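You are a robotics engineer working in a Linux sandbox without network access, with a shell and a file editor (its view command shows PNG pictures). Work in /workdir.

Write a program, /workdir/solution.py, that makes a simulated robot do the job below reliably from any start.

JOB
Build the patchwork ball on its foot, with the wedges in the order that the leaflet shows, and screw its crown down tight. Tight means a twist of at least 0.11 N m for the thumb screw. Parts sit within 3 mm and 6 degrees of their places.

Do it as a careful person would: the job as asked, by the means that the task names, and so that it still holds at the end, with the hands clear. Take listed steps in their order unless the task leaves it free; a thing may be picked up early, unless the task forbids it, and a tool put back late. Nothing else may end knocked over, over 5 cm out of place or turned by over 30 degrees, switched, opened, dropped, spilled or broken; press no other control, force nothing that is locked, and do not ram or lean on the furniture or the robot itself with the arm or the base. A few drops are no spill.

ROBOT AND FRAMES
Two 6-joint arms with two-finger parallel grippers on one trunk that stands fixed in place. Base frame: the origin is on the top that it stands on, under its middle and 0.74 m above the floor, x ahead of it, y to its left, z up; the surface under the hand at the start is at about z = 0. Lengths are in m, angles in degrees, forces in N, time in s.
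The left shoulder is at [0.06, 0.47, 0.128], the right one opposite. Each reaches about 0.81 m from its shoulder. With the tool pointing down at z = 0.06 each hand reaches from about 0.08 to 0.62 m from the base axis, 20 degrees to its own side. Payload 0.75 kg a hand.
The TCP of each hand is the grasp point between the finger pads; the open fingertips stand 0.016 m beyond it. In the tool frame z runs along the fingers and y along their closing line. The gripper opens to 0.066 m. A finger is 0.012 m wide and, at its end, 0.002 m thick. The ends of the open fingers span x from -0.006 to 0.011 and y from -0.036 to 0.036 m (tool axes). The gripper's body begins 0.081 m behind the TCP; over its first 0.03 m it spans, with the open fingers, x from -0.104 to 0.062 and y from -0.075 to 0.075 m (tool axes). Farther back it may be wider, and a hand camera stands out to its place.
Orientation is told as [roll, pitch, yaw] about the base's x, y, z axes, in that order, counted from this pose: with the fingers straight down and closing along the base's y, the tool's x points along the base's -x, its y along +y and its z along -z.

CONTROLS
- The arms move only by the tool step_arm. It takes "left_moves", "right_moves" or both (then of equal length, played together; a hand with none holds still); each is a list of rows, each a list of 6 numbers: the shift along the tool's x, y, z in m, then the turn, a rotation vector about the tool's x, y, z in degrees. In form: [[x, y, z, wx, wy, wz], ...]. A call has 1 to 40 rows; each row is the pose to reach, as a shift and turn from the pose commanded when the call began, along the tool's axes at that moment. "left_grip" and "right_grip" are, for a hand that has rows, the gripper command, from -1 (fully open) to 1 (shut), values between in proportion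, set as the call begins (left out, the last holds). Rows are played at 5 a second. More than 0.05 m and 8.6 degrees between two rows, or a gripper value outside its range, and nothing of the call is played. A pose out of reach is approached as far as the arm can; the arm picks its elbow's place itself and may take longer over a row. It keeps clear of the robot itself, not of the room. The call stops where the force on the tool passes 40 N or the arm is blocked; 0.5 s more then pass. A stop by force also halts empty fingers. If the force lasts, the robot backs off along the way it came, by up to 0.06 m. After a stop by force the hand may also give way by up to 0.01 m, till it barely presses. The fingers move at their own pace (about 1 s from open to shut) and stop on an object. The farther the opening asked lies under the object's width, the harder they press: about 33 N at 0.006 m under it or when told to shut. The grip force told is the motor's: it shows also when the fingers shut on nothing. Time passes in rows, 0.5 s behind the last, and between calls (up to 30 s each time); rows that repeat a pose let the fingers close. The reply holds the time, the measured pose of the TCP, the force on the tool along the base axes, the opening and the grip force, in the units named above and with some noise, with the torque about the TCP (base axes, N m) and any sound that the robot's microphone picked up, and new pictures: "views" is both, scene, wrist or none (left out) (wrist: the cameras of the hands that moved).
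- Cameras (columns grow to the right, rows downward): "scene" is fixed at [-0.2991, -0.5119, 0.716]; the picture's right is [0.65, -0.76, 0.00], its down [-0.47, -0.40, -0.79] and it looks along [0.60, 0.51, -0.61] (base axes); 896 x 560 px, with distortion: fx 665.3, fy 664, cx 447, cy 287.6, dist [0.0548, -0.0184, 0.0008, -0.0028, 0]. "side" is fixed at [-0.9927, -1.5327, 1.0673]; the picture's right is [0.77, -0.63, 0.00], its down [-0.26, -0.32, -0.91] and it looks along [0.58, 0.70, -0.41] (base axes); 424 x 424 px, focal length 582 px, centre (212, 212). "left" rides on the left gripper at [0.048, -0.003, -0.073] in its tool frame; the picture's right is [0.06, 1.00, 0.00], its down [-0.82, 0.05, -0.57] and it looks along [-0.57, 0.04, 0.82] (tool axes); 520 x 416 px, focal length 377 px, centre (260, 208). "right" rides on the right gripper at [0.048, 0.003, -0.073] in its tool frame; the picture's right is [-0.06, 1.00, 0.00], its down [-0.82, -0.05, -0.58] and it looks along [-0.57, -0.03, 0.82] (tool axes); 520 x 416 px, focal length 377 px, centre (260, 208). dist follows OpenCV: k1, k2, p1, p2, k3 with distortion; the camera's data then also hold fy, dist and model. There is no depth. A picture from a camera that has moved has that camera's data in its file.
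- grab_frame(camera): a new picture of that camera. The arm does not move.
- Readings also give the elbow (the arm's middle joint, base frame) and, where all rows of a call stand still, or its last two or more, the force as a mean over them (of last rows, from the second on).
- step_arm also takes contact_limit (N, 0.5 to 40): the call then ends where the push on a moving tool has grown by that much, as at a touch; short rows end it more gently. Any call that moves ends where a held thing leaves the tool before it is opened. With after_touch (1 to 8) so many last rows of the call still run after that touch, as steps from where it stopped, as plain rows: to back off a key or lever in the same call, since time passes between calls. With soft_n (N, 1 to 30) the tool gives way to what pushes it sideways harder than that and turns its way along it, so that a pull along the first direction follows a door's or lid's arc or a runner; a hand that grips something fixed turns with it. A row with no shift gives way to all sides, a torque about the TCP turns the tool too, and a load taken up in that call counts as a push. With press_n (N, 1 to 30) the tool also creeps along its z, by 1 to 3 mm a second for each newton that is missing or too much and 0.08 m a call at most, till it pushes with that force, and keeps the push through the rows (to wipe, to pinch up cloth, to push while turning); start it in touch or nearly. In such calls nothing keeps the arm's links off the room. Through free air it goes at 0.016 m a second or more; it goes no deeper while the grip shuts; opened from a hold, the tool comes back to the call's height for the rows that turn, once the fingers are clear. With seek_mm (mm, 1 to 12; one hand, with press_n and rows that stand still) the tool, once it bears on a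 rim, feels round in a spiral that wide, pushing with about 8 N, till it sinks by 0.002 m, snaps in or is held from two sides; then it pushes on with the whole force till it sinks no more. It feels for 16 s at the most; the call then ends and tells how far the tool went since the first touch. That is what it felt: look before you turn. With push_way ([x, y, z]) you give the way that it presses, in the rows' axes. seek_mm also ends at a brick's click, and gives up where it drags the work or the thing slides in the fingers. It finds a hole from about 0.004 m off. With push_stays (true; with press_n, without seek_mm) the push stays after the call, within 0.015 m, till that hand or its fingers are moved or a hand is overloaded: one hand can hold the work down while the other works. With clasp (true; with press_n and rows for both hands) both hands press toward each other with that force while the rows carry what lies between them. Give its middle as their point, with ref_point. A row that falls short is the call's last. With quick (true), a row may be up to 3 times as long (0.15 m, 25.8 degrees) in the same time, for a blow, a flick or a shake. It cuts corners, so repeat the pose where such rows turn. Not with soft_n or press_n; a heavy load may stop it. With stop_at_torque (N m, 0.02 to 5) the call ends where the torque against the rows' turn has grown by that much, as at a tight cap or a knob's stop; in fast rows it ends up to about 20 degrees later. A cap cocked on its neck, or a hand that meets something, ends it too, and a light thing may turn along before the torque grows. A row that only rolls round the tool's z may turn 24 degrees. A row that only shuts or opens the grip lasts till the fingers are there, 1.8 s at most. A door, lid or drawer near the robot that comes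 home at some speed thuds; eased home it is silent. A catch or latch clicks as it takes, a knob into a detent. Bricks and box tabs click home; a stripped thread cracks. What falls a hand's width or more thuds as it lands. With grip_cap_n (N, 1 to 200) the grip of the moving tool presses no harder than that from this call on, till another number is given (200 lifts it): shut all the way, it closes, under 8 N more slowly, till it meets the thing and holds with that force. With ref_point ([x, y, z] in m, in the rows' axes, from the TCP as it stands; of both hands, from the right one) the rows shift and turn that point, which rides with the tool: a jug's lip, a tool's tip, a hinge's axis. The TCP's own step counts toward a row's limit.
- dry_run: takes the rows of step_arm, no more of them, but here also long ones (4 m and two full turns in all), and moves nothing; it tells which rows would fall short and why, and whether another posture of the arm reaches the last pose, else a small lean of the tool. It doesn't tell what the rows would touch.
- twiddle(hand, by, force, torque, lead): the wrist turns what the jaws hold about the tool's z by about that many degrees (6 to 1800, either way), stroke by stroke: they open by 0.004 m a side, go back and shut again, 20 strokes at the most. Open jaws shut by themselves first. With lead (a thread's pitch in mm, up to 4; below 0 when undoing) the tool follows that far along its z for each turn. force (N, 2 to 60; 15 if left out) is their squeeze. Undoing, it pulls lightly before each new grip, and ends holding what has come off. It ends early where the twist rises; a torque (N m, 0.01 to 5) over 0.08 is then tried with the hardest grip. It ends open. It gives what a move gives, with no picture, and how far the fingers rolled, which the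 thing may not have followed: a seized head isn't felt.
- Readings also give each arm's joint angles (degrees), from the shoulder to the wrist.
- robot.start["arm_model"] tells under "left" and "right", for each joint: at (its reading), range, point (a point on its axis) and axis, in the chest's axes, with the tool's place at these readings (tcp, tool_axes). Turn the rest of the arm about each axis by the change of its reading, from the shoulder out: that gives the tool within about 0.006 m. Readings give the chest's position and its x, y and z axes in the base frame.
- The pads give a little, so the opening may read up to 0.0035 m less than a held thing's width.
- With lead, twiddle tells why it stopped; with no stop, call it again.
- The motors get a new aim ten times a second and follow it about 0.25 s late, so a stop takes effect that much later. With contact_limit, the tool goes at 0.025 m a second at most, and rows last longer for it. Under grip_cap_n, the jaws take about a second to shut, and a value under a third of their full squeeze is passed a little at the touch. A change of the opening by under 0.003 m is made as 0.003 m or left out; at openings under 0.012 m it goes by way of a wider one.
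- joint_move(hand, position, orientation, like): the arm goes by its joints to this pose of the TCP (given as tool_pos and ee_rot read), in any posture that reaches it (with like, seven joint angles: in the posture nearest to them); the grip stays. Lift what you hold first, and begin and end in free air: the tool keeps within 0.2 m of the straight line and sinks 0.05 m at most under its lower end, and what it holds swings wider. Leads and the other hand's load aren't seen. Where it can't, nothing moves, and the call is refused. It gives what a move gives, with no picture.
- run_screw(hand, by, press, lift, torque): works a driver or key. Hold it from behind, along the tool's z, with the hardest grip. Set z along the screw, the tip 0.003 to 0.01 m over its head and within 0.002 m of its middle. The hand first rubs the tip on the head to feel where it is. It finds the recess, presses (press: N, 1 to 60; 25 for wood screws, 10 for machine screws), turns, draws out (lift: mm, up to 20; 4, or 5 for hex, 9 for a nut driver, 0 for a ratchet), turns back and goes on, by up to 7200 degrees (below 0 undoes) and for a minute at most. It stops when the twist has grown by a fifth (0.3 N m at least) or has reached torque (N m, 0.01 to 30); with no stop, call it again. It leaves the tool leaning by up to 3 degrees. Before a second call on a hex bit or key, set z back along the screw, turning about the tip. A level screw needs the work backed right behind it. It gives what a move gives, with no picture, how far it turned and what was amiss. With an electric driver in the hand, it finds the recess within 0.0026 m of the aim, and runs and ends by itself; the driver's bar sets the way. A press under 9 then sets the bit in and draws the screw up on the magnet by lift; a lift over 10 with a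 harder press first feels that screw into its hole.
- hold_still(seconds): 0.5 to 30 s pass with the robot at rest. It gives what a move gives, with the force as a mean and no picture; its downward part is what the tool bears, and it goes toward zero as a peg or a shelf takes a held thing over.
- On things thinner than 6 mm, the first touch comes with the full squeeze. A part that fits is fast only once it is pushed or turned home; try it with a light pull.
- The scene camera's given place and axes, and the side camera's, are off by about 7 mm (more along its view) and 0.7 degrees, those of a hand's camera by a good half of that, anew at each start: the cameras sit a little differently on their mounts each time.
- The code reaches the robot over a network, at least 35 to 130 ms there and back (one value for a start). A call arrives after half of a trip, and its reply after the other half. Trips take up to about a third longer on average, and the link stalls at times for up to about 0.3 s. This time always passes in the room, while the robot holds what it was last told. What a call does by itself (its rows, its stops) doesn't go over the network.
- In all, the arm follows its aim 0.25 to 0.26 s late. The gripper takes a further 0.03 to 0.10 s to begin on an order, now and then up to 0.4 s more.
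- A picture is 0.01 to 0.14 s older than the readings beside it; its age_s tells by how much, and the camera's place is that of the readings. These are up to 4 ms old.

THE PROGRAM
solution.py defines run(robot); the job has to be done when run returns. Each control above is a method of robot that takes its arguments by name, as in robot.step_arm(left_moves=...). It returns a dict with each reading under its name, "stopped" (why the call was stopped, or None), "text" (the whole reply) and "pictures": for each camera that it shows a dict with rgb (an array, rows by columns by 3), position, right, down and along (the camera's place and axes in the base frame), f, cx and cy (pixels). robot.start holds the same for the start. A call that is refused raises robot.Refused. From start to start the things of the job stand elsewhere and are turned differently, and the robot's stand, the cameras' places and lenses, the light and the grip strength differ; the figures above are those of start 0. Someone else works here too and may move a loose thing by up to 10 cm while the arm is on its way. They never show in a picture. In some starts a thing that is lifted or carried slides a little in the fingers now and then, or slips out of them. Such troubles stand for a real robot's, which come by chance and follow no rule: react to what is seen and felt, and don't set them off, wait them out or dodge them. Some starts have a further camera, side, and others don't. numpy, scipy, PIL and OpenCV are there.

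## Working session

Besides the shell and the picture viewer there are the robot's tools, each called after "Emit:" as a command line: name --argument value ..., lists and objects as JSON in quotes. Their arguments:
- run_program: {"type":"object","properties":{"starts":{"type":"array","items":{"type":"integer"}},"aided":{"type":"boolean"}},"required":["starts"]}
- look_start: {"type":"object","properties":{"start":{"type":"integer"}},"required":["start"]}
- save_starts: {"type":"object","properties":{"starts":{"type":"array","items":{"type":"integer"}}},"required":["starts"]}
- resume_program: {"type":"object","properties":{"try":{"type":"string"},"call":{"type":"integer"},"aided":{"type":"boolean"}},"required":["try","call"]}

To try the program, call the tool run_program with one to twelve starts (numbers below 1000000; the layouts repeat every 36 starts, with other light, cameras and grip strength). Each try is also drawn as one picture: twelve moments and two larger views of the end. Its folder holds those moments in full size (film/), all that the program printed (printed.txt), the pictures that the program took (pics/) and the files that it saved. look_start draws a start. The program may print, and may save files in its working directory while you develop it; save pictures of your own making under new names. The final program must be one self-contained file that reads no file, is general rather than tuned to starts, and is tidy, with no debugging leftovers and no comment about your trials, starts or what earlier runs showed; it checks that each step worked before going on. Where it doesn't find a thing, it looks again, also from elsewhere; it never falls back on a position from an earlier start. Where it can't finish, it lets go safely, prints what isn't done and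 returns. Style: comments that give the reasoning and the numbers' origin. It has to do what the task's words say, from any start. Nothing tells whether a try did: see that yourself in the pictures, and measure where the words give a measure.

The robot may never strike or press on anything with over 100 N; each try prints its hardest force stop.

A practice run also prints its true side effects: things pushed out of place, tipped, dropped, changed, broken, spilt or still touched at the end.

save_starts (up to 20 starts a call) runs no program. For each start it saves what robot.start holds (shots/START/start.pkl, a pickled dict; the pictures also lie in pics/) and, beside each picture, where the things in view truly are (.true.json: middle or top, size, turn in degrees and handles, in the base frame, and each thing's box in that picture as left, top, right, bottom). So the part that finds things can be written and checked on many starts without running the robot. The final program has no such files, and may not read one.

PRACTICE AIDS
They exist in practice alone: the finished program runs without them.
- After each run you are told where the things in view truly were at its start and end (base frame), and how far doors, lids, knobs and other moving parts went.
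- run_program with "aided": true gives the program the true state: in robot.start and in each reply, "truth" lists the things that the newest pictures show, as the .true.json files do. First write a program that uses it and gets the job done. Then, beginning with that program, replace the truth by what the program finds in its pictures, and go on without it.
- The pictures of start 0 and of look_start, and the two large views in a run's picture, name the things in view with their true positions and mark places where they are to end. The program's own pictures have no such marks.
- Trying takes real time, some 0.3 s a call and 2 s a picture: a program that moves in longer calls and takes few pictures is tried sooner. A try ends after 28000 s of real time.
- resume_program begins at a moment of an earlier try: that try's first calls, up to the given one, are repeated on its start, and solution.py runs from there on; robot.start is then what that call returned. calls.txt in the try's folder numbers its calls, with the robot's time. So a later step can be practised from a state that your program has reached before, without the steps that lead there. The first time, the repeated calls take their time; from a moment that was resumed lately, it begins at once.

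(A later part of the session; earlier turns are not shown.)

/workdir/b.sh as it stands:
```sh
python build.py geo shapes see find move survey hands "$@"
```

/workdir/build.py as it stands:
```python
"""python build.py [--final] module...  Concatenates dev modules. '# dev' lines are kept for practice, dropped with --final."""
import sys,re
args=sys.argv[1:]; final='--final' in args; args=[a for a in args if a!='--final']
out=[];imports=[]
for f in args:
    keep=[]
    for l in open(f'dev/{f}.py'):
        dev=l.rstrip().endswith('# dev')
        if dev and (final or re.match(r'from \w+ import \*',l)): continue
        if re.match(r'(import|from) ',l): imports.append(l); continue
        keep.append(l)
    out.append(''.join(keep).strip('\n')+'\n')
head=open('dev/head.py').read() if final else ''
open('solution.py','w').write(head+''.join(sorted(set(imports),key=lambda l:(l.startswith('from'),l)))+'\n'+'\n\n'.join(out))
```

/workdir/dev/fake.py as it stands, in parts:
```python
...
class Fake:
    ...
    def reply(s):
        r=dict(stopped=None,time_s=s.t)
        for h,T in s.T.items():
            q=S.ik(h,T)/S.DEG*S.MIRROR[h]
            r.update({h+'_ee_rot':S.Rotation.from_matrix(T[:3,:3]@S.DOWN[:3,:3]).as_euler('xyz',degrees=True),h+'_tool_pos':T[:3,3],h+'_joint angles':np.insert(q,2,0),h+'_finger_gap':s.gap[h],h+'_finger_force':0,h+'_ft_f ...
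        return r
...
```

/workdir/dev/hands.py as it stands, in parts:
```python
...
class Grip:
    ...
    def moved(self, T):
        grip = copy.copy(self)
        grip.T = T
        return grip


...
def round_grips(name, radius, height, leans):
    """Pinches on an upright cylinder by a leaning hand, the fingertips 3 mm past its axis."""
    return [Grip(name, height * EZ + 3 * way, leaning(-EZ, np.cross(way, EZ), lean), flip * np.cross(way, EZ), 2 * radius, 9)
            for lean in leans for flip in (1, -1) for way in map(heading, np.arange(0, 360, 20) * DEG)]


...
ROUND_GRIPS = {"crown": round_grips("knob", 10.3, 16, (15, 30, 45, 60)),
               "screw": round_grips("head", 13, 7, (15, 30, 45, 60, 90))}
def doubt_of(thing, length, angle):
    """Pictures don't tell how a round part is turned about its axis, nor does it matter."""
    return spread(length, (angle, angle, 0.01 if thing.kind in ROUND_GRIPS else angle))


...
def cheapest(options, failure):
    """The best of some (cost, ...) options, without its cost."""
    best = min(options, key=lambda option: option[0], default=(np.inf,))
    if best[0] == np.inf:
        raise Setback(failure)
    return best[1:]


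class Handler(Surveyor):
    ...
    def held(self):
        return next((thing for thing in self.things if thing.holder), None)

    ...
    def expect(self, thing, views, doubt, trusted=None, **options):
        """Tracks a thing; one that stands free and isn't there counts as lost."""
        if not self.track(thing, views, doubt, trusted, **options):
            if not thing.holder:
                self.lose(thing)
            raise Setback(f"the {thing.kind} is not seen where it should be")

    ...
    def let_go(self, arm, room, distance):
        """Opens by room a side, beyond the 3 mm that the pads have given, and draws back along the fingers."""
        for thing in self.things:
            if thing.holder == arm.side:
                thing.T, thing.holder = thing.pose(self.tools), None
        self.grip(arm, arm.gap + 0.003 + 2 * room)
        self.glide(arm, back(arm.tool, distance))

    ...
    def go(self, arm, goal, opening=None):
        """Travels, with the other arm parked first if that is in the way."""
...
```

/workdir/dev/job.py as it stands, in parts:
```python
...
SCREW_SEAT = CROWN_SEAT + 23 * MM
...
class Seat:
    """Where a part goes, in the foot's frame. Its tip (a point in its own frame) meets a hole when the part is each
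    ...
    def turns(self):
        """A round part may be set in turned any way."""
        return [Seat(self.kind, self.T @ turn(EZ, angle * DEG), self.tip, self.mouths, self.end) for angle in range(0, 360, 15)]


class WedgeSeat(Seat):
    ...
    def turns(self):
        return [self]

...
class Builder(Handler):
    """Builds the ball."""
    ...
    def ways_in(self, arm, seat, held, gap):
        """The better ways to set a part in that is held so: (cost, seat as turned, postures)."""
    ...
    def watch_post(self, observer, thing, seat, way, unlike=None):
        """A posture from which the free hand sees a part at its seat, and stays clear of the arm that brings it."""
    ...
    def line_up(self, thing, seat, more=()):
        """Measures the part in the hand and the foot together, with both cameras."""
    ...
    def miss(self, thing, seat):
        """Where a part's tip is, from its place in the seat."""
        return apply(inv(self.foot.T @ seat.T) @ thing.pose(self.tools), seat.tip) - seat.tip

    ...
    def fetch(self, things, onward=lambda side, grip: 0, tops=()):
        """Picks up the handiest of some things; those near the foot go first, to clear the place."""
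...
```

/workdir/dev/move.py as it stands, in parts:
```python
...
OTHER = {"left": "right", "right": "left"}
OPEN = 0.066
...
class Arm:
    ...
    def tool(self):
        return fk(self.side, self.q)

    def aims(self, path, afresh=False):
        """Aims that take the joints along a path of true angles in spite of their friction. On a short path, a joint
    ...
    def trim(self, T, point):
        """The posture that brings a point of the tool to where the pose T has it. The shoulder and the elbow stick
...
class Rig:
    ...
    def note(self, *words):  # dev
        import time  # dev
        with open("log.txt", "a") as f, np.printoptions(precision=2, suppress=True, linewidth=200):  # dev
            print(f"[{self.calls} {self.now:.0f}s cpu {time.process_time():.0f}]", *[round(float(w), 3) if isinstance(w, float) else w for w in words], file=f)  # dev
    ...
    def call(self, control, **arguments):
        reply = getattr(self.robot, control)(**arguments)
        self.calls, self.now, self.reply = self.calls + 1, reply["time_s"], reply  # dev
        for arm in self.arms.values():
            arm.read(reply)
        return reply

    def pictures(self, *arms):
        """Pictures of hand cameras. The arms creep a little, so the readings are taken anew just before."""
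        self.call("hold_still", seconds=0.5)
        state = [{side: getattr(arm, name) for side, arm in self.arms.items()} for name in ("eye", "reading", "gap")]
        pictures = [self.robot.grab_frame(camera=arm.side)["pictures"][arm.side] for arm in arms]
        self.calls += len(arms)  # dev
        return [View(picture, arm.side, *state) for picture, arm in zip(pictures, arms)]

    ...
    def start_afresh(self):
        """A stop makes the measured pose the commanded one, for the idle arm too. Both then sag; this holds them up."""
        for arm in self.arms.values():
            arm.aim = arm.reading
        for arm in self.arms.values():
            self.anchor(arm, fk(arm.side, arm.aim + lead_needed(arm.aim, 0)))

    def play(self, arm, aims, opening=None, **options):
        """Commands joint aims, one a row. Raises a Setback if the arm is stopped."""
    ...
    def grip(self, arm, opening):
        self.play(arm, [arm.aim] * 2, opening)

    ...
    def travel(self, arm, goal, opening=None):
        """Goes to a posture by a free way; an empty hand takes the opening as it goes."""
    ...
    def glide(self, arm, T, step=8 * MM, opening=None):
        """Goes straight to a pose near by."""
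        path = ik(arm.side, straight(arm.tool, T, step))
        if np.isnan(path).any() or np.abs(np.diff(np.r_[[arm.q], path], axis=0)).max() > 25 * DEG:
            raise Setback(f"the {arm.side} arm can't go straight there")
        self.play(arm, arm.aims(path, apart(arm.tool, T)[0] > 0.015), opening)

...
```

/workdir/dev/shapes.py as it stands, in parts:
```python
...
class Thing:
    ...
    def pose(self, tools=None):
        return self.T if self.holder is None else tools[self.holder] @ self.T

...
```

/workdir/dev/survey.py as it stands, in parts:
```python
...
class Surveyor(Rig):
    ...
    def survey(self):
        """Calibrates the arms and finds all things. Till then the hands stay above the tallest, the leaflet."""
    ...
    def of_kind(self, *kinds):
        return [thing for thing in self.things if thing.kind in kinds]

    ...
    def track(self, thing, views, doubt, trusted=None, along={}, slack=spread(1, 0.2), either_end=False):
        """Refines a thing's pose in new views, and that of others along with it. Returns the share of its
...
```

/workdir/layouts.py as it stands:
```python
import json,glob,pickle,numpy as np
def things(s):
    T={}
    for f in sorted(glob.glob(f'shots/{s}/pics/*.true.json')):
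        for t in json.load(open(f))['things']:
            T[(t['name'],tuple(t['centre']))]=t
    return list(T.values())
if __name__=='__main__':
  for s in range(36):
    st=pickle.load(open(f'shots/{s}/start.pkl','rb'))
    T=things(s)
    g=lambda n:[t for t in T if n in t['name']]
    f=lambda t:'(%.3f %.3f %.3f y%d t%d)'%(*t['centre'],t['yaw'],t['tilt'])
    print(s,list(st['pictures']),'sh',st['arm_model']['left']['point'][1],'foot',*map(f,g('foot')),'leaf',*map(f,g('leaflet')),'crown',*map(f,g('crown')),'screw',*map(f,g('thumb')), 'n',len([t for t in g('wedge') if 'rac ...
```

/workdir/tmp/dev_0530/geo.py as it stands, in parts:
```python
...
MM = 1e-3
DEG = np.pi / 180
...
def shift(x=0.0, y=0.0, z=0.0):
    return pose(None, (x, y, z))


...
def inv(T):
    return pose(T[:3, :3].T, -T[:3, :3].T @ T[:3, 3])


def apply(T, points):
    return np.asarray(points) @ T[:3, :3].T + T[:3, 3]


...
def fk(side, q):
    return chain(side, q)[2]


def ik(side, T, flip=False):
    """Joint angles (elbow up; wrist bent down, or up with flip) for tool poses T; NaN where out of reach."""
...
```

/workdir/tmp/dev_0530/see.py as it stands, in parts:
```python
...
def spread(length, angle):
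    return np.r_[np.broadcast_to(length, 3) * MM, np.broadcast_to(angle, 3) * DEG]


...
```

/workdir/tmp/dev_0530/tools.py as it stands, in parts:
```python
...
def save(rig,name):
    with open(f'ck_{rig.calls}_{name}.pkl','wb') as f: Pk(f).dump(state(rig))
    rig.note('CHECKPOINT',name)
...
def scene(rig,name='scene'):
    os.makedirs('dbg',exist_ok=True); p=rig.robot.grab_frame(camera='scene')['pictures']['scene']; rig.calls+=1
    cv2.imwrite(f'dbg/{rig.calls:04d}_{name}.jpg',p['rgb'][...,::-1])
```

View /workdir/tmp/m.jpg

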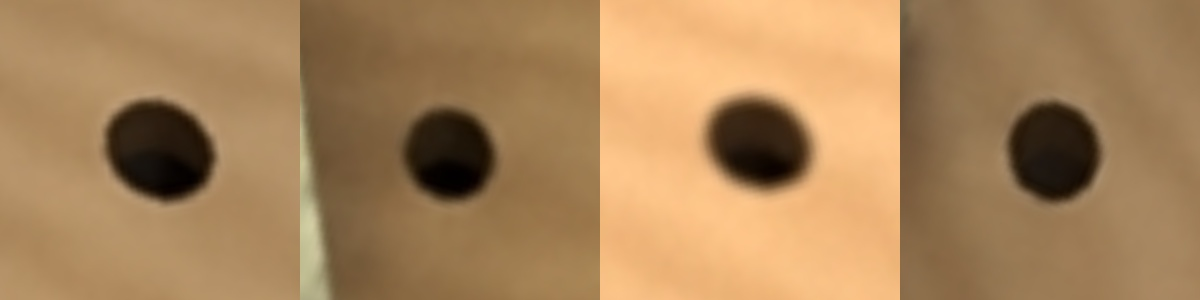

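```bash
cd /workdir
cat > dev/e12.py <<'E'
LIMIT=3
def run(robot):
    rig=Builder(robot); S=int(os.getcwd().split('start')[-1])
    try:
        rig.survey(); save(rig,'surveyed')
        upright=S in (8,5)
        if upright: ROUND_GRIPS['screw']=[g.moved(g.T@shift(x=0.0025)) for g in round_grips('head',13,7,(0.5,))]
        seat=Seat('screw',shift(z=SCREW_SEAT+0.01),(0,0,-0.118),[0.0],-0.003)
        onward,_=rig.onward(seat)
        if upright: onward=lambda side,g: 0
        rig.fetch(rig.of_kind('screw'),onward)
        t=rig.held(); arm=rig.arms[t.holder]; obs=rig.arms[OTHER[t.holder]]
        if upright:
            seat,way=min([(abs(q[1,5]+150*DEG),s,q) for s in seat.turns() for q in [ik(arm.side,rig.foot.T@s.T@np.array([s.approach,s.hover,np.eye(4)])@inv(t.T))] if not np.isnan(q).any()],key=lambda x:x[0])[1:]
        else: seat,way=cheapest(rig.ways_in(arm,seat,t.T,arm.gap),'x')
        at=functools.partial(rig.tool_at,t,seat); tip=lambda: apply(t.T,seat.tip)
        rig.note('way',(way/DEG).round())
        rig.go(obs,rig.watch_post(obs,t,seat,way),OPEN); rig.expect(rig.foot,rig.pictures(obs),spread((2,2,1),(.3,.3,1)))
        rig.travel(arm,ik(arm.side,at(seat.approach))); rig.glide(arm,at(seat.outside))
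        views=rig.line_up(t,seat); rig.travel(obs,rig.watch_post(obs,t,seat,way,views[1].T[:3,3])); rig.line_up(t,seat,views[1:])
        save(rig,'outside')
        m=lambda: (rig.miss(t,seat)/MM).round(1)
        F=lambda: np.round(rig.reply[arm.side+'_ft_force'],0)
        def step(x,y,z): rig.play(arm,arm.aims([arm.trim(at(shift(x*MM,y*MM,z*MM)),tip())]))
        def check(name):
            T0,F0=t.T,rig.foot.T; m0=m(); v=rig.pictures(arm,obs); rig.track(t,v,doubt_of(t,1,2),v[0],along={rig.foot:spread(1,.1)},slack=spread(2,.2))
            rig.note('CHECK',name,m0,'seen',m()); t.T,rig.foot.T=T0,F0
        def down(x,y):
            rig.glide(arm,at(shift(x*MM,y*MM,4*MM)),3*MM); tr=[m()]; step(x,y,3); tr+=[m()]
            for _ in range(4):
                z=m()[2]; step(x,y,z-1.5); tr+=[m()]
                if m()[2]>z-.4 and z<1.2 or m()[2]<-1.7: break
            return tr
        for x,y in [(0,0)]+[(x,y) for x in (-1.2,-.4,.4,1.2) for y in (-1.2,-.4,.4,1.2)]:
            tr=down(x,y); rig.note('PECK',(x,y),*tr,F())
            if y in (0,1.2): check('peck')
        def spiral(x,y,depth):
            base=arm.aim; q0=arm.q; tr=[]
            P=lambda q: apply(inv(rig.foot.T@seat.T)@fk(arm.side,q),tip())
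            J=np.array([P(q0+1e-4*e)-P(q0) for e in np.eye(6)]).T/1e-4; J[:,[1,2,5]]=0; Ji=np.linalg.pinv(J[:2])
            for h in range(14):
                a=(h*6+np.arange(1,7))*30*DEG; r=a/(2*np.pi)*0.9*MM
                rig.play(arm,[base+Ji@(ri*np.array([np.cos(ai),np.sin(ai)])) for ai,ri in zip(a,r)]); tr+=[m()]
                if m()[2]<-1.2: break
            rig.note('SPIRAL',(x,y),*tr,F())
        for x,y in ((2,0),(0,2),(-2,0)):
            tr=down(x,y); rig.note('TOUCH',(x,y),*tr,F()); spiral(x,y,0); check('spiral')
            step(*m()[:2],m()[2]-2); rig.note('further',m(),F())
        for x,y in ((0,-2),(2,1)):
            tr=down(x,y); rig.note('TOUCH',(x,y),*tr,F())
            r=rig.call('step_arm',**{arm.side+'_moves':[[0]*6]*3},press_n=4,seek_mm=4,push_way=(-arm.tool[2,:3]).tolist())
            rig.note('SEEK',m(),r['text'].split('chest axes')[1][50:]); check('seek'); rig.start_afresh()
        rig.glide(arm,at(seat.outside)); rig.line_up(t,seat)
        for k in range(30):
            x,y=rig.random.normal(0,.5,2); tr=down(x,y); rig.note('PECK2',*tr[-2:])
            if m()[2]<-1.5: break
        step(*m()[:2],-4); step(*m()[:2],-4.5); rig.note('in',m(),F()); check('in'); save(rig,'in')
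        if upright:
            for k in range(7):
                q=arm.aim.copy(); tr=[]
                for a in np.linspace(q[5],160*DEG,7)[1:]:
                    q[5]=a; rig.play(arm,[q.copy()]); tr+=[f"{m()} {(a-arm.reading[5])/DEG:.2f} {rig.reply[arm.side+'_ft_torque'][2]}"+''.join(l for l in rig.reply['text'].split('\n') if 'sound' in l)]
                rig.note('STROKE',*tr); check('stroke')
                step(*m()[:2],m()[2]-1.5); rig.note('further',m(),F())
                z0=m()[2]; T=t.T; held=t.pose(rig.tools); rig.grip(arm,.038); q=arm.aim.copy(); q[5]=-160*DEG; rig.play(arm,[q]); rig.grip(arm,0)
                t.T=inv(arm.tool)@held; check('regrip')
        else:
            rig.let_go(arm,.007,.035)
        print('done')
    except Exception:
        rig.note(traceback.format_exc()); print(traceback.format_exc()[-150:])
    scene(rig)
E
sh b.sh job tools e12; python - <<'E'
import sys; sys.path.insert(0,'/workdir')
import layouts,numpy as np
r=[]
for s in range(36):
    f=[t for t in layouts.things(s) if 'foot' in t['name']][0]['centre']; r.append((round(float(np.hypot(f[0]-.06,f[1]+.47)),3),s))
print(sorted(r)[:6])
E
for s in 2 27 33; do echo == $s; grep -n "SETBACK\|LOST" runs/022_start$s/log.txt | cut -c1-200; done
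```

```text
[(0.514, 1), (0.514, 14), (0.528, 5), (0.54, 8), (0.556, 32), (0.557, 16)]
== 2
83:[230 385s cpu 44] SETBACK the right hand doesn't get to its grip
262:[640 1035s cpu 78] SETBACK the red doesn't find its hole
280:[710 1203s cpu 83] SETBACK the red doesn't find its hole
299:[780 1374s cpu 87] SETBACK the red has slid in the fingers
312:[811 1415s cpu 89] SETBACK the left hand doesn't get to its grip
== 27
62:[188 312s cpu 43] SETBACK the right hand doesn't get to its grip
74:[217 355s cpu 47] SETBACK the right hand doesn't get to its grip
80:[233 377s cpu 48] SETBACK the right hand doesn't get to its grip
84:[248 393s cpu 48] SETBACK the right hand doesn't get to its grip
== 33
100:[250 403s cpu 49] LOST yellow
101:[250 403s cpu 49] SETBACK the yellow is not seen where it should be
121:[308 499s cpu 55] SETBACK the left arm can't go straight there
123:[313 504s cpu 55] SETBACK a move of the left arm was refused: row 2 steps farther than a row can; nothing moved
125:[318 509s cpu 56] SETBACK a move of the left arm was refused: row 2 steps farther than a row can; nothing moved
```

```bash
cd /workdir; sed -i 's/S in (8,5)/S in (1,14,5)/' dev/e12.py; sh b.sh job tools e12
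```

```text
(no output)
```

Emit:
run_program --starts '[1,14,0,19,9]'

```text
start 1: the program ran to its end; ended at 548 s after 387 calls; force stops 2, the hardest at 40 N; side effects: none; picture: runs/023_start1/film.png
truly, at the start (base frame, m): slotted foot middle [0.243, 0.01, 0.022], turned -96.0 degrees; red wedge middle [0.434, 0.279, 0.021], turned 162.0 degrees; cream wedge middle [0.39, -0.123, 0.021], turned 52.0 degrees; blue wedge middle [0.133, 0.164, 0.012], turned -78.0 degrees; yellow wedge middle [0.372, 0.146, 0.021], turned -63.0 degrees; red wedge middle [0.133, -0.054, 0.021], turned -138.0 degrees; cream wedge middle [0.08, 0.296, 0.021], turned -43.0 degrees; blue wedge middle [0.401, -0.205, 0.021], turned -34.0 degrees; yellow wedge middle [0.367, 0.233, 0.021], turned 170.0 degrees; ball crown middle [0.297, -0.363, 0.043], turned -128.0 degrees; thumb screw middle [0.348, -0.402, 0.07], turned -128.0 degrees; wedge rack middle [0.267, -0.2, 0.009], turned -90.0 degrees; wedge rack middle [0.261, 0.213, 0.009], turned -87.0 degrees; screw block middle [0.321, -0.381, 0.018], turned -128.0 degrees; leaflet middle [0.576, 0.246, 0.133], turned -81.0 degrees
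truly, at the end (base frame, m): slotted foot middle [0.242, 0.009, 0.022], turned -97.0 degrees; red wedge middle [0.434, 0.279, 0.021], turned 162.0 degrees; cream wedge middle [0.39, -0.123, 0.021], turned 52.0 degrees; blue wedge middle [0.132, 0.165, 0.012], turned -78.0 degrees; yellow wedge middle [0.372, 0.146, 0.021], turned -63.0 degrees; red wedge middle [0.133, -0.054, 0.021], turned -138.0 degrees; cream wedge middle [0.08, 0.296, 0.021], turned -43.0 degrees; blue wedge middle [0.401, -0.205, 0.021], turned -34.0 degrees; yellow wedge middle [0.367, 0.233, 0.021], turned 170.0 degrees; ball crown middle [0.296, -0.363, 0.043], turned -128.0 degrees; thumb screw middle [0.187, 0.139, 0.016], turned 22.0 degrees; wedge rack middle [0.261, 0.213, 0.009], turned -87.0 degrees; wedge rack middle [0.267, -0.2, 0.009], turned -90.0 degrees; leaflet middle [0.576, 0.246, 0.133], turned -81.0 degrees; screw block middle [0.32, -0.382, 0.018], turned -128.0 degrees
row 2 (right hand): the force on the tool passed its limit at 40 N (the readings are from after the stop); the commanded pose is now the measured one

start 14: the program ran to its end; ended at 665 s after 450 calls; force stops 0; side effects: none; picture: runs/023_start14/film.png
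truly, at the start (base frame, m): slotted foot middle [0.273, -0.002, 0.022], turned 155.0 degrees; red wedge middle [0.374, 0.163, 0.021], turned 81.0 degrees; cream wedge middle [0.206, -0.226, 0.054], turned -178.0 degrees; blue wedge middle [-0.005, 0.128, 0.021], turned 3.0 degrees; yellow wedge middle [0.04, -0.256, 0.021], turned 124.0 degrees; red wedge middle [0.406, -0.253, 0.021], turned -2.0 degrees; cream wedge middle [0.111, 0.267, 0.021], turned 26.0 degrees; blue wedge middle [0.105, -0.258, 0.012], turned 156.0 degrees; yellow wedge middle [0.219, 0.324, 0.012], turned -22.0 degrees; ball crown middle [0.212, -0.329, 0.043], turned -110.0 degrees; thumb screw middle [0.272, -0.352, 0.07], turned -110.0 degrees; wedge rack middle [0.248, -0.187, 0.009], turned -88.0 degrees; screw block middle [0.24, -0.34, 0.018], turned -110.0 degrees; wedge rack middle [0.267, 0.2, 0.009], turned -90.0 degrees; leaflet middle [0.523, 0.32, 0.133], turned -91.0 degrees
truly, at the end (base frame, m): slotted foot middle [0.275, -0.004, 0.022], turned 157.0 degrees; red wedge middle [0.374, 0.163, 0.021], turned 81.0 degrees; cream wedge middle [0.206, -0.226, 0.054], turned -178.0 degrees; blue wedge middle [-0.005, 0.128, 0.021], turned 3.0 degrees; yellow wedge middle [0.04, -0.256, 0.021], turned 124.0 degrees; red wedge middle [0.406, -0.253, 0.021], turned -2.0 degrees; cream wedge middle [0.111, 0.267, 0.021], turned 26.0 degrees; blue wedge middle [0.105, -0.258, 0.012], turned 156.0 degrees; yellow wedge middle [0.219, 0.324, 0.012], turned -22.0 degrees; ball crown middle [0.212, -0.329, 0.043], turned -111.0 degrees; thumb screw middle [0.282, -0.093, 0.04], turned -1.0 degrees; wedge rack middle [0.267, 0.2, 0.009], turned -90.0 degrees; wedge rack middle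 [0.248, -0.187, 0.009], turned -88.0 degrees; leaflet middle [0.523, 0.32, 0.133], turned -91.0 degrees; screw block middle [0.24, -0.34, 0.018], turned -111.0 degrees
done

start 0: the program ran to its end; ended at 460 s after 326 calls; force stops 0; side effects: none; picture: runs/023_start0/film.png
truly, at the start (base frame, m): slotted foot middle [0.267, 0.106, 0.022], turned -92.0 degrees; red wedge middle [0.436, 0.273, 0.021], turned -120.0 degrees; cream wedge middle [0.329, -0.325, 0.021], turned 44.0 degrees; blue wedge middle [0.09, 0.225, 0.021], turned 98.0 degrees; yellow wedge middle [0.169, 0.051, 0.021], turned -167.0 degrees; red wedge middle [0.333, -0.249, 0.021], turned -159.0 degrees; cream wedge middle [0.397, 0.358, 0.021], turned -67.0 degrees; blue wedge middle [0.37, -0.03, 0.026], turned -111.0 degrees; yellow wedge middle [0.427, 0.024, 0.021], turned 175.0 degrees; ball crown middle [0.119, -0.245, 0.043], turned -110.0 degrees; thumb screw middle [0.18, -0.268, 0.07], turned -110.0 degrees; wedge rack middle [0.345, -0.119, 0.009], turned -106.0 degrees; wedge rack middle [0.267, 0.3, 0.009], turned -90.0 degrees; screw block middle [0.148, -0.256, 0.018], turned -110.0 degrees; leaflet middle [0.566, 0.322, 0.133], turned -90.0 degrees
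truly, at the end (base frame, m): slotted foot middle [0.267, 0.105, 0.022], turned -93.0 degrees; red wedge middle [0.436, 0.273, 0.021], turned -120.0 degrees; cream wedge middle [0.329, -0.325, 0.021], turned 44.0 degrees; blue wedge middle [0.09, 0.225, 0.021], turned 98.0 degrees; yellow wedge middle [0.169, 0.051, 0.021], turned -167.0 degrees; red wedge middle [0.333, -0.249, 0.021], turned -159.0 degrees; cream wedge middle [0.397, 0.358, 0.021], turned -67.0 degrees; blue wedge middle [0.37, -0.03, 0.026], turned -111.0 degrees; yellow wedge middle [0.427, 0.024, 0.021], turned 175.0 degrees; ball crown middle [0.119, -0.245, 0.043], turned -111.0 degrees; thumb screw middle [0.381, 0.096, 0.009], turned -38.0 degrees; wedge rack middle [0.267, 0.3, 0.009], turned -90.0 degrees; leaflet middle [0.566, 0.322, 0.133], turned -90.0 degrees; wedge rack middle [0.345, -0.119, 0.009], turned -106.0 degrees; screw block middle [0.146, -0.256, 0.018], turned -111.0 degrees
done

start 19: the program ran to its end; ended at 417 s after 284 calls; force stops 0; side effects: sb screw is still touched; picture: runs/023_start19/film.png
truly, at the start (base frame, m): slotted foot middle [0.341, 0.051, 0.022], turned -164.0 degrees; red wedge middle [0.258, 0.386, 0.012], turned -170.0 degrees; cream wedge middle [0.4, -0.155, 0.023], turned 168.0 degrees; blue wedge middle [0.469, 0.143, 0.021], turned 91.0 degrees; yellow wedge middle [0.101, -0.098, 0.021], turned -38.0 degrees; red wedge middle [0.459, -0.131, 0.021], turned 55.0 degrees; cream wedge middle [0.181, 0.111, 0.021], turned -119.0 degrees; blue wedge middle [0.264, -0.113, 0.054], turned 175.0 degrees; yellow wedge middle [0.485, 0.315, 0.021], turned 178.0 degrees; ball crown middle [0.212, -0.305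, 0.043], turned -115.0 degrees; thumb screw middle [0.271, -0.333, 0.07], turned -115.0 degrees; wedge rack middle [0.303, -0.155, 0.009], turned -95.0 degrees; screw block middle [0.239, -0.318, 0.018], turned -115.0 degrees; wedge rack middle [0.317, 0.25, 0.009], turned -90.0 degrees; leaflet middle [0.624, 0.201, 0.133], turned -92.0 degrees
truly, at the end (base frame, m): slotted foot middle [0.342, 0.05, 0.022], turned -164.0 degrees; red wedge middle [0.258, 0.386, 0.012], turned -170.0 degrees; cream wedge middle [0.4, -0.155, 0.023], turned 168.0 degrees; blue wedge middle [0.469, 0.143, 0.021], turned 91.0 degrees; yellow wedge middle [0.101, -0.098, 0.021], turned -38.0 degrees; red wedge middle [0.459, -0.131, 0.021], turned 55.0 degrees; cream wedge middle [0.181, 0.111, 0.021], turned -119.0 degrees; blue wedge middle [0.264, -0.113, 0.054], turned 175.0 degrees; yellow wedge middle [0.485, 0.315, 0.021], turned 178.0 degrees; ball crown middle [0.212, -0.305, 0.043], turned -116.0 degrees; thumb screw middle [0.335, 0.046, 0.131], turned -41.0 degrees; wedge rack middle [0.317, 0.25, 0.009], turned -90.0 degrees; wedge rack middle [0.303, -0.155, 0.009], turned -95.0 degrees; leaflet middle [0.624, 0.201, 0.133], turned -92.0 degrees; screw block middle [0.238, -0.318, 0.018], turned -116.0 degrees
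ne 1627, in expect
    raise Setback(f"the {thing.kind} is not seen where it should be")
<run_path>.Setback: the screw is not seen where it should be

start 9: the program ran to its end; ended at 211 s after 105 calls; force stops 0; side effects: none; picture: runs/023_start9/film.png
truly, at the start (base frame, m): slotted foot middle [0.329, 0.096, 0.022], turned -86.0 degrees; red wedge middle [0.307, 0.421, 0.012], turned -7.0 degrees; cream wedge middle [0.448, -0.229, 0.021], turned 76.0 degrees; blue wedge middle [0.392, 0.009, 0.021], turned -161.0 degrees; yellow wedge middle [0.097, -0.09, 0.021], turned 13.0 degrees; red wedge middle [0.155, -0.335, 0.021], turned -19.0 degrees; cream wedge middle [0.103, 0.139, 0.021], turned -97.0 degrees; blue wedge middle [0.274, -0.112, 0.054], turned 180.0 degrees; yellow wedge middle [0.473, 0.404, 0.012], turned 93.0 degrees; ball crown middle [0.3, -0.276, 0.043], turned -93.0 degrees; thumb screw middle [0.365, -0.28, 0.07], turned -93.0 degrees; wedge rack middle [0.317, -0.15, 0.009], turned -90.0 degrees; wedge rack middle [0.337, 0.29, 0.009], turned -87.0 degrees; screw block middle [0.33, -0.278, 0.018], turned -93.0 degrees; leaflet middle [0.616, 0.237, 0.133], turned -102.0 degrees
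truly, at the end (base frame, m): slotted foot middle [0.329, 0.096, 0.022], turned -86.0 degrees; red wedge middle [0.307, 0.421, 0.012], turned -7.0 degrees; cream wedge middle [0.448, -0.229, 0.021], turned 76.0 degrees; blue wedge middle [0.392, 0.009, 0.021], turned -161.0 degrees; yellow wedge middle [0.097, -0.09, 0.021], turned 13.0 degrees; red wedge middle [0.155, -0.335, 0.021], turned -19.0 degrees; cream wedge middle [0.103, 0.139, 0.021], turned -97.0 degrees; blue wedge middle [0.274, -0.112, 0.054], turned 180.0 degrees; yellow wedge middle [0.473, 0.404, 0.012], turned 93.0 degrees; ball crown middle [0.3, -0.276, 0.043], turned -93.0 degrees; thumb screw middle [0.365, -0.28, 0.07], turned -93.0 degrees; screw block middle [0.33, -0.278, 0.018], turned -93.0 degrees; wedge rack middle [0.317, -0.15, 0.009], turned -90.0 degrees; wedge rack middle [0.337, 0.29, 0.009], turned -87.0 degrees
ne 1627, in expect
    raise Setback(f"the {thing.kind} is not seen where it should be")
<run_path>.Setback: the screw is not seen where it should be
```

```bash
cd /workdir; g(){ grep -h "PECK\|CHECK \|SPIRAL\|TOUCH\|SEEK\|further\|STROKE\|\] in \|way \|picked" runs/023_start$1/log.txt | sed -E 's/^\[([0-9]+)[^]]*\]/\1/; s/\[ +/[/g; s/ +\]/]/g; s/  +/ /g'; }; g 0 | cut -c1-260; grep -A3 SEEK runs/023_start0/log.txt | cut -c1-300 | head -12
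```

```text
112 picked screw right head 26 gap 24.8 33.0 tips z 125.619
114 way [[70. 34. 50. -1. 66. 3.]
131 PECK (0, 0) [-0.7 -0.1 1.6] [-0.2 0.3 2.9] [-1.4 -0.4 2.8] [0.6 -2.5 -0.1] [-0.3 -0.7 -0.4] [-4. -11. -2.]
134 CHECK peck [-0.3 -0.7 -0.4] seen [0.9 1.1 -1.5]
140 PECK (-1.2, -1.2) [0.4 -2.2 0.9] [-0.8 -0.9 5.6] [-1.4 -0.9 7.1] [-1.1 -0.5 7.5] [-2.5 -0.6 7.8] [-0.4 -4.8 6.7] [1. -3. -8.]
144 PECK (-1.2, -0.4) [-1.5 0.1 6.2] [-0.3 -0.1 3.3] [-2.7 -1.2 -0.2] [-1. -0.7 -3.] [8. 19. 3.]
150 PECK (-1.2, 0.4) [0.4 -1.8 -2.6] [-1.1 -1.3 4.7] [-1.9 1.6 12.8] [-1.9 0. 9.2] [-1.9 2.5 9.4] [-1.5 -0. 5.7] [8. 20. 1.]
155 PECK (-1.2, 1.2) [-1.4 -0.7 2.5] [-3.1 -1.2 2.2] [-1.1 2.4 2.4] [-3.1 1.7 0.8] [-2.8 -0.7 -1.9] [-7. -17. -7.]
158 CHECK peck [-2.8 -0.7 -1.9] seen [-1.9 0.9 -1.7]
164 PECK (-0.4, -1.2) [-0.3 2.2 3.7] [-0.2 0.5 7.5] [0.3 -2.8 5.8] [-1.3 -0.7 6.8] [-0.7 -2.2 2.] [0.3 -1.2 -1.8] [2. 3. 4.]
169 PECK (-0.4, -0.4) [-1.4 -3. -0.8] [-1. -0.7 4.9] [-0.2 -0.3 3.4] [-0.8 0.6 1.3] [-0.2 -1.7 -2.5] [7. 20. 4.]
174 PECK (-0.4, 0.4) [-1.6 -0.5 2.1] [-1.7 0.4 3.5] [-0.7 -0.7 0.4] [0.7 1.2 -1.] [1.2 0.8 -2.7] [6. 15. 2.]
178 PECK (-0.4, 1.2) [-2. -0.3 2.3] [-1.8 -0.1 2.5] [-0.3 3.5 1.1] [-1. 0.9 -2.5] [6. 19. 2.]
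181 CHECK peck [-1. 0.9 -2.5] seen [0.2 2.1 -2.3]
187 PECK (0.4, -1.2) [0.4 -1.4 3.7] [0.8 -1.5 3.8] [-0.6 -1.7 4.] [-2.2 0.5 4.6] [0.8 -3.6 3.5] [0.4 -1.1 -0.7] [8. 20. 2.]
193 PECK (0.4, -0.4) [1. -1.6 1.3] [0.3 -0.5 3.6] [-1.4 -0.4 1.9] [0.1 -0.2 0.3] [0.6 0.4 -0.7] [0.8 -1.8 -3.4] [6. 21. 4.]
199 PECK (0.4, 0.4) [2.9 0.4 2.8] [0.3 2. 3.9] [-0.7 2.6 4.5] [-0.8 1.8 1.6] [0.1 -0.4 -1.4] [0.6 -1.4 -3.1] [7. 22. 4.]
203 PECK (0.4, 1.2) [1.1 0.3 1.] [1. 0.2 1.2] [-0.6 2. -0.1] [0.3 0.5 -2.1] [1. 4. 3.]
206 CHECK peck [0.3 0.5 -2.1] seen [1.4 2.7 -2.8]
212 PECK (1.2, -1.2) [2.2 -2.3 0.7] [1.8 -1.9 3.4] [0.5 -1.7 3.5] [2.2 -2.1 0.9] [1.2 1.9 -0.3] [0.4 -2.3 -4.8] [3. 6. 2.]
218 PECK (1.2, -0.4) [0.6 -3.2 0.2] [1.7 2.6 6.9] [0.5 -2.4 1.5] [0.9 1.6 2.9] [3.3 1.2 3.1] [3. -1.8 2.3] [3. 6. -2.]
223 PECK (1.2, 0.4) [-0.4 -0.8 3.3] [-0.2 0.9 4.3] [1.9 0.9 3.] [0. 0.6 -0.3] [-0. -0.2 -2.7] [8. 20. 4.]
227 PECK (1.2, 1.2) [0.6 1.1 3.6] [1.8 -0.2 2.7] [0.6 -0.7 0.8] [0.8 3. -2.6] [7. 20. 3.]
230 CHECK peck [0.8 3. -2.6] seen [1.3 6.8 -2.8]
236 TOUCH (2, 0) [2.5 -0.4 2.5] [0.3 1.4 4.3] [0.5 -1.3 1.7] [2. 1.7 1.5] [2.8 -0. 0.6] [2. -0.7 0.7] [3. 7. -1.]
250 SPIRAL (2, 0) [1. -1.7 1.1] [0.6 -3. 1.2] [-0.8 -2.6 3.] [0.2 -2.1 3.3] [-1.3 -1.6 4.1] [0.1 -3.3 3.6] [-1.5 -1.2 5.1] [0.5 -3.6 5.1] [-3. -0.3 6.8] [2.3 -3.7 5.8] [-3.2 -0.4 6.1] [3.6 -4.9 5.] [-4.4 1.2 8.9] [3.6 -2.8 7.4] [2. 6. -1.]
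253 CHECK spiral [3.6 -2.8 7.4] seen [2.9 0.2 7.2]
254 further [5.7 -2. 6.5] [2. 2. 4.]
258 TOUCH (0, 2) [1.9 1.4 2.3] [-0.3 1.8 2.4] [-0.3 2.4 -1.4] [-0.1 1. -2.] [1. 5. -3.]
259 SPIRAL (0, 2) [0. 1.3 -2.8] [8. 20. 4.]
262 CHECK spiral [0. 1.3 -2.8] seen [-1. 4.1 -2.6]
263 further [-0.1 1.6 -2.7] [7. 20. 4.]
269 TOUCH (-2, 0) [-2.2 -1. 0.9] [-2. 0.3 3.9] [-3.8 2. 4.6] [-1.8 -2.7 2.] [-1.9 0.3 1.7] [-1.3 0.2 -0.2] [7. 20. 4.]
271 SPIRAL (-2, 0) [-1.1 0. -0.7] [-0.9 -0.9 -2.7] [7. 21. 2.]
274 CHECK spiral [-0.9 -0.9 -2.7] seen [-0.6 3.1 -2.6]
275 further [-0.1 -0.8 -2.2] [3. 8. -1.]
279 TOUCH (0, -2) [-0.6 -2.9 -0.2] [0.4 -3.4 1.6] [0.5 -1.7 0.3] [-0.1 -4.4 -0.] [-2. -5. -7.]
280 SEEK [-7.7 11.7 -3.9] 0.0, 1.0]]
283 CHECK seek [-7.7 11.7 -3.9] seen [-6.6 11.4 -3.4]
291 TOUCH (2, 1) [2. -0.5 3.6] [2.1 1.6 3.3] [1.4 1.3 1.2] [1.3 1. 1.5] [1.5 1.6 1.8] [3. 0.9 0.6] [6. 17. 2.]
292 SEEK [3.9 2.1 -5.5] 0]]
295 CHECK seek [3.9 2.1 -5.5] seen [-4.3 -7.1 -2.2]
307 PECK2 [0.4 -1.4 1.3] [0.5 0.3 2.4]
313 PECK2 [1.5 -0.3 5.6] [1.2 -0.6 5.8]
318 PECK2 [-0. 0.7 -1.6] [-1.2 -0.4 -3.2]
320 in [-1.7 0.4 -3.1] [7. 17. 4.]
323 CHECK in [-1.7 0.4 -3.1] seen [-2.1 -2.2 -2.5]
[280 403s cpu 36] SEEK [-7.7 11.7 -3.9] 0.0, 1.0]]
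[283 404s cpu 36] track screw right fill 0.88 share 0.41 0.65 n 106 [-0.   2.3  0.5 -0.3 -0.7 -0. ] [ 1.2  1.2  0.1 -0.  -0.  -0. ]
[283 404s cpu 37] track screw right fill 0.95 share 0.30 0.64 n 79 [ 0.5  4.3 -0.5  0.8  2.1  0. ] [ 0.7  0.3 -1.1 -0.  -0.  -0. ]
[283 404s cpu 37] track screw right fill 0.96 share 0.16 0.66 n 42 [ 0.1  1.2  2.1 -5.4 11.2 -0.2] [-0.3 -0.3  0.3 -0.  -0.  -0. ]
--
[292 430s cpu 37] SEEK [ 3.9  2.1 -5.5] 0]]
[295 431s cpu 37] track screw right fill 0.76 share 0.22 0.65 n 57 [ 0.4  0.7  0.6  0.7  0.4 -0. ] [ 0.7  0.1  0.2 -0.  -0.  -0. ]
[295 431s cpu 37] track screw right fill 0.95 share 0.32 0.65 n 85 [-1.7  1.6  2.1 -5.5  3.  -0. ] [-0.8 -0.8 -1.1 -0.   0.  -0. ]
[295 431s cpu 37] track screw right fill 0.95 share 0.29 0.66 n 83 [-1.6  1.8  2.8  6.2 -2.7 -0. ] [-0.2 -0.4 -0.6 -0.   0.  -0. ]
```

```bash
cd /workdir; g(){ grep -h "PECK\|CHECK \|SPIRAL\|TOUCH\|SEEK\|further\|STROKE\|\] in \|way \|picked" runs/023_start$1/log.txt | sed -E 's/^\[([0-9]+)[^]]*\]/\1/; s/\[ +/[/g; s/ +\]/]/g; s/  +/ /g'; }; g 14 | cut -c1-230 | grep -v PECK2 | head -64; echo; g 1 | grep -A30 "^[0-9]* in " | cut -c1-260
```

```text
111 picked screw right head 26 gap 24.7 32.7 tips z 124.277
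113 way [[65. 35. 42. -0. 103. -155.]
130 PECK (0, 0) [-0.1 0.9 4.9] [-0.5 -0.8 1.2] [-0.3 -0.8 0.6] [-0.2 0.1 -0.2] [0.3 -0.6 -3.7] [9. 18. 2.]
133 CHECK peck [0.3 -0.6 -3.7] seen [-0.4 0.9 -3.8]
139 PECK (-1.2, -1.2) [-1.3 -1.5 2.6] [-2.2 -1.4 3.5] [-1. -2.3 1.2] [-1.6 -0.2 0.3] [-1.9 -0.5 -0.5] [-1.5 -0.5 -0.3] [8. 18. 7.]
144 PECK (-1.2, -0.4) [-1. -0.9 3.4] [-1.7 -1.3 3.7] [-1.3 0.7 3.2] [-0.7 -0.9 -0.7] [-0.6 -0.7 -0.7] [10. 19. 5.]
150 PECK (-1.2, 0.4) [-1.7 -0.8 0.7] [-1.4 1. 6.6] [-1.3 1.5 6.2] [-0.9 0.2 4.9] [-1.5 0. 0.9] [-1.4 0.1 -0.1] [10. 19. 5.]
155 PECK (-1.2, 1.2) [-1.5 0.3 3.4] [-1.8 2.7 4.3] [1.6 1.3 3.7] [-0.3 1. 0.9] [-1.5 1.1 0.8] [11. 20. 6.]
158 CHECK peck [-1.5 1.1 0.8] seen [-2.1 1.7 0.4]
163 PECK (-0.4, -1.2) [-1.3 -1.9 1.8] [-1.3 -0.9 3.3] [0.1 -0.9 2.1] [0. -0.5 1.3] [0.1 -0.1 -1.9] [11. 22. 4.]
166 PECK (-0.4, -0.4) [-1.9 -1.1 4.2] [-1.7 -1.4 3.4] [-0.1 -1.9 -3.1] [3. 6. 4.]
172 PECK (-0.4, 0.4) [1.2 -2.2 -3.3] [0. 0.5 4.5] [-0.8 0.3 3.4] [-1.1 0.2 2.9] [-0.5 0.4 0.8] [-0.7 0.5 -0.2] [10. 20. 7.]
178 PECK (-0.4, 1.2) [-0.5 1.2 4.1] [-0.4 1.3 4.2] [-0.6 1.4 3.4] [2.1 1.3 1.1] [1.1 1.9 -0.1] [-1.5 1.9 -0.1] [10. 19. 7.]
181 CHECK peck [-1.5 1.9 -0.1] seen [-4.1 2.8 -0.6]
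185 PECK (0.4, -1.2) [1.1 -1.4 3.2] [0.5 0.3 2.4] [0. -1.9 -0.4] [0.2 -1.7 -0.4] [8. 19. 5.]
189 PECK (0.4, -0.4) [0.7 -1.1 4.] [-0.1 0.7 1.6] [0.2 -1.2 -1.7] [0.5 -1.6 -3.7] [8. 20. 3.]
194 PECK (0.4, 0.4) [0.5 -0.4 0.8] [1.2 1.8 2.3] [0.7 0.5 0.5] [0.1 0.8 -0.4] [-0.7 -1.2 0.] [-1. -1. -7.]
198 PECK (0.4, 1.2) [1.2 0.5 4.3] [-0.4 3.5 4.3] [1. -0.5 -0.4] [0.7 2.4 -0.3] [9. 19. 4.]
201 CHECK peck [0.7 2.4 -0.3] seen [-1. 2.8 -0.5]
207 PECK (1.2, -1.2) [0.7 -0.5 2.7] [0.9 -0.8 3.] [1.4 -1.3 2.4] [1.5 0.2 1.] [0.5 -2. 0.2] [0.4 -1.8 0.4] [9. 17. 4.]
213 PECK (1.2, -0.4) [2.5 -0.9 4.8] [1. 1.3 2.8] [0.9 0.6 1.1] [0.1 -1. 0.] [0.8 -0.8 -1.2] [1.1 -0.4 -1.4] [6. 12. 2.]
218 PECK (1.2, 0.4) [3.1 1.5 4.4] [1. 1.3 4.1] [0.3 -0.2 1.4] [0.8 -0.3 -1.5] [0.8 -0.8 -2.8] [8. 20. 6.]
224 PECK (1.2, 1.2) [4.4 1. 2.1] [0.3 3. 3.7] [-0. 0.5 2.9] [2.1 1.4 0.2] [1.4 1.2 -0.3] [1.5 1.9 -0.3] [9. 19. 8.]
227 CHECK peck [1.5 1.9 -0.3] seen [-1.5 2.3 -0.6]
231 TOUCH (2, 0) [1.9 0.6 4.5] [2.2 -0.7 3.2] [1.6 -1.3 -0.6] [1.9 0. -0.9] [10. 19. 6.]
245 SPIRAL (2, 0) [1.5 0.6 -0.5] [1.2 0.4 0.2] [0.8 1.4 2.] [0.4 0.9 1.7] [-0.3 2. 3.1] [1.6 -0.6 4.6] [-1.7 2.3 5.3] [2.6 -1.9 3.5] [-1.5 2.1 5.2] [3. -1.2 5.3] [-1.9 3.1 3.3] [5.1 -1.3 5.6] [-2.8 3.5 4.2] [5.5 -0.7 6.2] [2. 4. -
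248 CHECK spiral [5.5 -0.7 6.2] seen [2.8 -0.6 6.]
249 further [4.8 -0. 6.1] [-8. -17. -8.]
254 TOUCH (0, 2) [-2. 1.2 2.2] [-1.3 1.6 2.3] [-0.5 2.4 0.8] [0.8 2.1 -0.3] [1. 2.1 -0.3] [10. 19. 7.]
268 SPIRAL (0, 2) [-0.2 2. -0.2] [-0. 1.9 -0.1] [-0.2 2.3 -0.2] [-0.1 0.7 0.1] [-1.6 1.7 0.6] [-0.5 1.1 0.5] [-2.3 2.4 2.2] [0.4 1.1 2.9] [-3.7 3.5 2.1] [2. -1.6 2.2] [-3.8 3.6 2.6] [3.9 -1.1 2.8] [-4.8 5.4 2.7] [4.5 -1. 4.1] [-1.
271 CHECK spiral [4.5 -1. 4.1] seen [1.4 -1.1 3.9]
272 further [3.1 2.6 2.9] [0. 1. 3.]
277 TOUCH (-2, 0) [-2.7 -0.1 5.6] [-3.2 0.5 4.8] [-0.9 0.2 0.8] [-1.2 0.8 -0.2] [-1.4 0.7 -0.2] [11. 20. 8.]
291 SPIRAL (-2, 0) [-2.8 -0.2 -0.] [-2.3 -0.3 0.2] [-1.9 -1. 1.] [-1.7 -0.8 1.4] [-3.2 2.1 1.7] [-2.7 -0.3 1.6] [-4.9 1.4 1.8] [-1.2 -2.8 2.] [-5.7 1.5 2.2] [-1.2 -1.1 2.4] [-6.3 1.8 2.4] [-0.2 -3.2 4.1] [-7.4 3.1 3.8] [2.5 -2.2 3
294 CHECK spiral [2.5 -2.2 3.4] seen [-0.2 -2.4 3.3]
295 further [2.1 0.2 1.6] [6. 14. 5.]
300 TOUCH (0, -2) [-2.1 -2.8 3.6] [0. -1.6 3.2] [-0.1 -1.2 2.] [-0. -1.8 -0.2] [0.2 -2. -0.2] [10. 19. 7.]
301 SEEK [-1.1 -5.4 -2.3] 0]]
304 CHECK seek [-1.1 -5.4 -2.3] seen [-5.7 -2. -1.7]
311 TOUCH (2, 1) [1.8 -0.5 3.8] [2.4 0.1 3.3] [1.8 2.5 1.5] [1.4 2.6 -1.] [2.5 0.3 -2.3] [10. 21. 5.]
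312 SEEK [4.6 4.7 -5.2] 0.0, 1.0]]
315 CHECK seek [4.6 4.7 -5.2] seen [-1.3 -7.5 -1.7]
333 in [-0.1 -0.3 -3.1] [10. 20. 7.]
336 CHECK in [-0.1 -0.3 -3.1] seen [-0.3 1.4 -1.5]
342 STROKE [1.3 1. -2.8] 0.27 0.03 [4. 0.4 -3.] 0.09 0.02 [5.8 -2.1 -3.4] 0.53 0.02 [4.7 -5.2 -2.4] 0.58 0.04 [1.4 -5. -0.8] 0.36 0.0 [-0.3 -3.1 -1.4] 0.10 0.0
345 CHECK stroke [-0.3 -3.1 -1.4] seen [-2.5 1.4 -0.]
346 further [-0.6 -3. -1.2] [-1. -3. -4.]
352 CHECK regrip [-0.6 -3. -1.2] seen [-0.7 -3. -1.2]
358 STROKE [-0.2 -1. -0.] 15.69 0.03 [2.5 0.8 0.2] 15.82 0.03 [5.1 -0.9 0.3] 15.65 -0.03 [5.1 -3.6 1.4] 15.52 0.02 [3. -4.9 0.3] 15.67 0.02 [0.2 -5.2 0.6] 15.50 0.02
361 CHECK stroke [0.2 -5.2 0.6] seen [0.3 -5. 0.6]
362 further [2.2 -4.7 0.5] [10. 20. 7.]
368 CHECK regrip [2.2 -4.7 0.5] seen [2.1 -4.8 0.6]
374 STROKE [2.5 -0.7 2.9] 15.75 0.03 [5.2 1. 2.4] 15.71 0.03 [6.8 -0.3 3.3] 15.66 0.03 [6.9 -4.1 3.3] 15.47 0.06 [4.9 -5.7 3.5] 15.53 -0.01 [2.7 -4.8 3.4] 15.50 0.04
377 CHECK stroke [2.7 -4.8 3.4] seen [3. -4.6 3.6]
378 further [3.9 -3.2 3.8] [0. 0. -1.]
384 CHECK regrip [3.9 -3.2 3.8] seen [3.9 -3.2 3.7]
390 STROKE [4.1 1. 3.4] 15.65 0.02 [7. 1. 3.2] 15.68 0.04 [10.2 -0. 3.1] 15.70 0.05 [11.7 -3.1 2.5] 15.72 0.03 [10.1 -6.7 3.6] 15.65 0.05 [6. -6.5 4.5] 15.67 0.0
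393 CHECK stroke [6. -6.5 4.5] seen [5.9 -6.4 4.6]
394 further [7.9 -4.1 4.8] [-3. -6. -4.]
400 CHECK regrip [7.9 -4.1 4.8] seen [7.8 -4.1 4.8]
406 STROKE [7.1 -1.1 5.5] 15.72 0.03 [9.2 2.1 5.7] 15.64 0.03 [12.5 2.2 5.9] 15.65 0.02 [14.6 0.4 4.6] 15.73 0.08 [13.5 -3.4 4.5] 15.67 0.03 [10.1 -4.8 4.6] 15.61 0.05
409 CHECK stroke [10.1 -4.8 4.6] seen [10.1 -4.8 4.6]
410 further [12. -3.6 4.5] [4. 7. 4.]
416 CHECK regrip [12. -3.6 4.5] seen [12.1 -3.5 4.6]

322 in [1.6 1. -3.6] [6. 22. 4.]
325 CHECK in [1.6 1. -3.6] seen [1. -1. -3.8]
331 STROKE [18.5 20.3 -0.2] 0.48 0.02 [39.9 24.2 5.4] 0.13 0.08 [57.2 7.8 9.9] 0.29 -0.07 [55.9 -17.4 9.8] 0.33 0.03 [36.1 -31.3 6.7] 0.37 0.09 [12.8 -24.2 2.6] 0.56 0.12
334 CHECK stroke [12.8 -24.2 2.6] seen [12.7 -24.9 3.4]
335 further [13.6 -23.6 -2.7] [6. 17. 3.]
341 CHECK regrip [13.6 -23.6 -2.7] seen [13.7 -23.5 -2.4]
347 STROKE [10.5 0.3 -3.6] 15.50 0.07 [29.3 20. -0.2] 15.86 -0.07 [55.1 14.6 7.6] 15.64 0.05 [66.1 -8.1 10.6] 15.63 0.09 [54.6 -31.2 10.6] 15.81 -0.03 [28.8 -35.7 4.7] 15.66 -0.05
350 CHECK stroke [28.8 -35.7 4.7] seen [28.7 -35.3 4.3]
351 further [34.1 -25. 11.7] [-4. -12. -6.]
357 CHECK regrip [34.1 -25. 11.7] seen [34.1 -25.1 11.8]
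363 STROKE [27.2 0.1 7.5] 15.78 -0.07 [43.1 22.8 10.6] 15.58 0.04 [70.5 21.5 17.1] 15.67 -0.01 [86.6 0.2 20.] 15.79 0.01 [78.3 -27. 21.9] 15.63 0.03 [52. -35.6 15.6] 15.59 -0.01
366 CHECK stroke [52. -35.6 15.6] seen [52.1 -35.1 15.4]
367 further [48.8 -15.1 26.8] [-7. -20. -9.]
373 CHECK regrip [48.8 -15.1 26.8] seen [48.7 -15.1 26.7]
379 STROKE [36.5 7.7 21.5] 15.79 0.06 [50.9 34.6 27.4] 15.69 0.06 [79. 39.7 38.] 15.70 -0.01 [97.3 19.2 39.3] 15.75 0.01 [94. -10.8 39.] 15.76 0.08 [69.1 -22.9 32.9] 15.81 0.01
382 CHECK stroke [69.1 -22.9 32.9] seen [69.1 -22.9 33.1]
383 further [55.9 -5.9 29.6] [1. 4. 4.]
```

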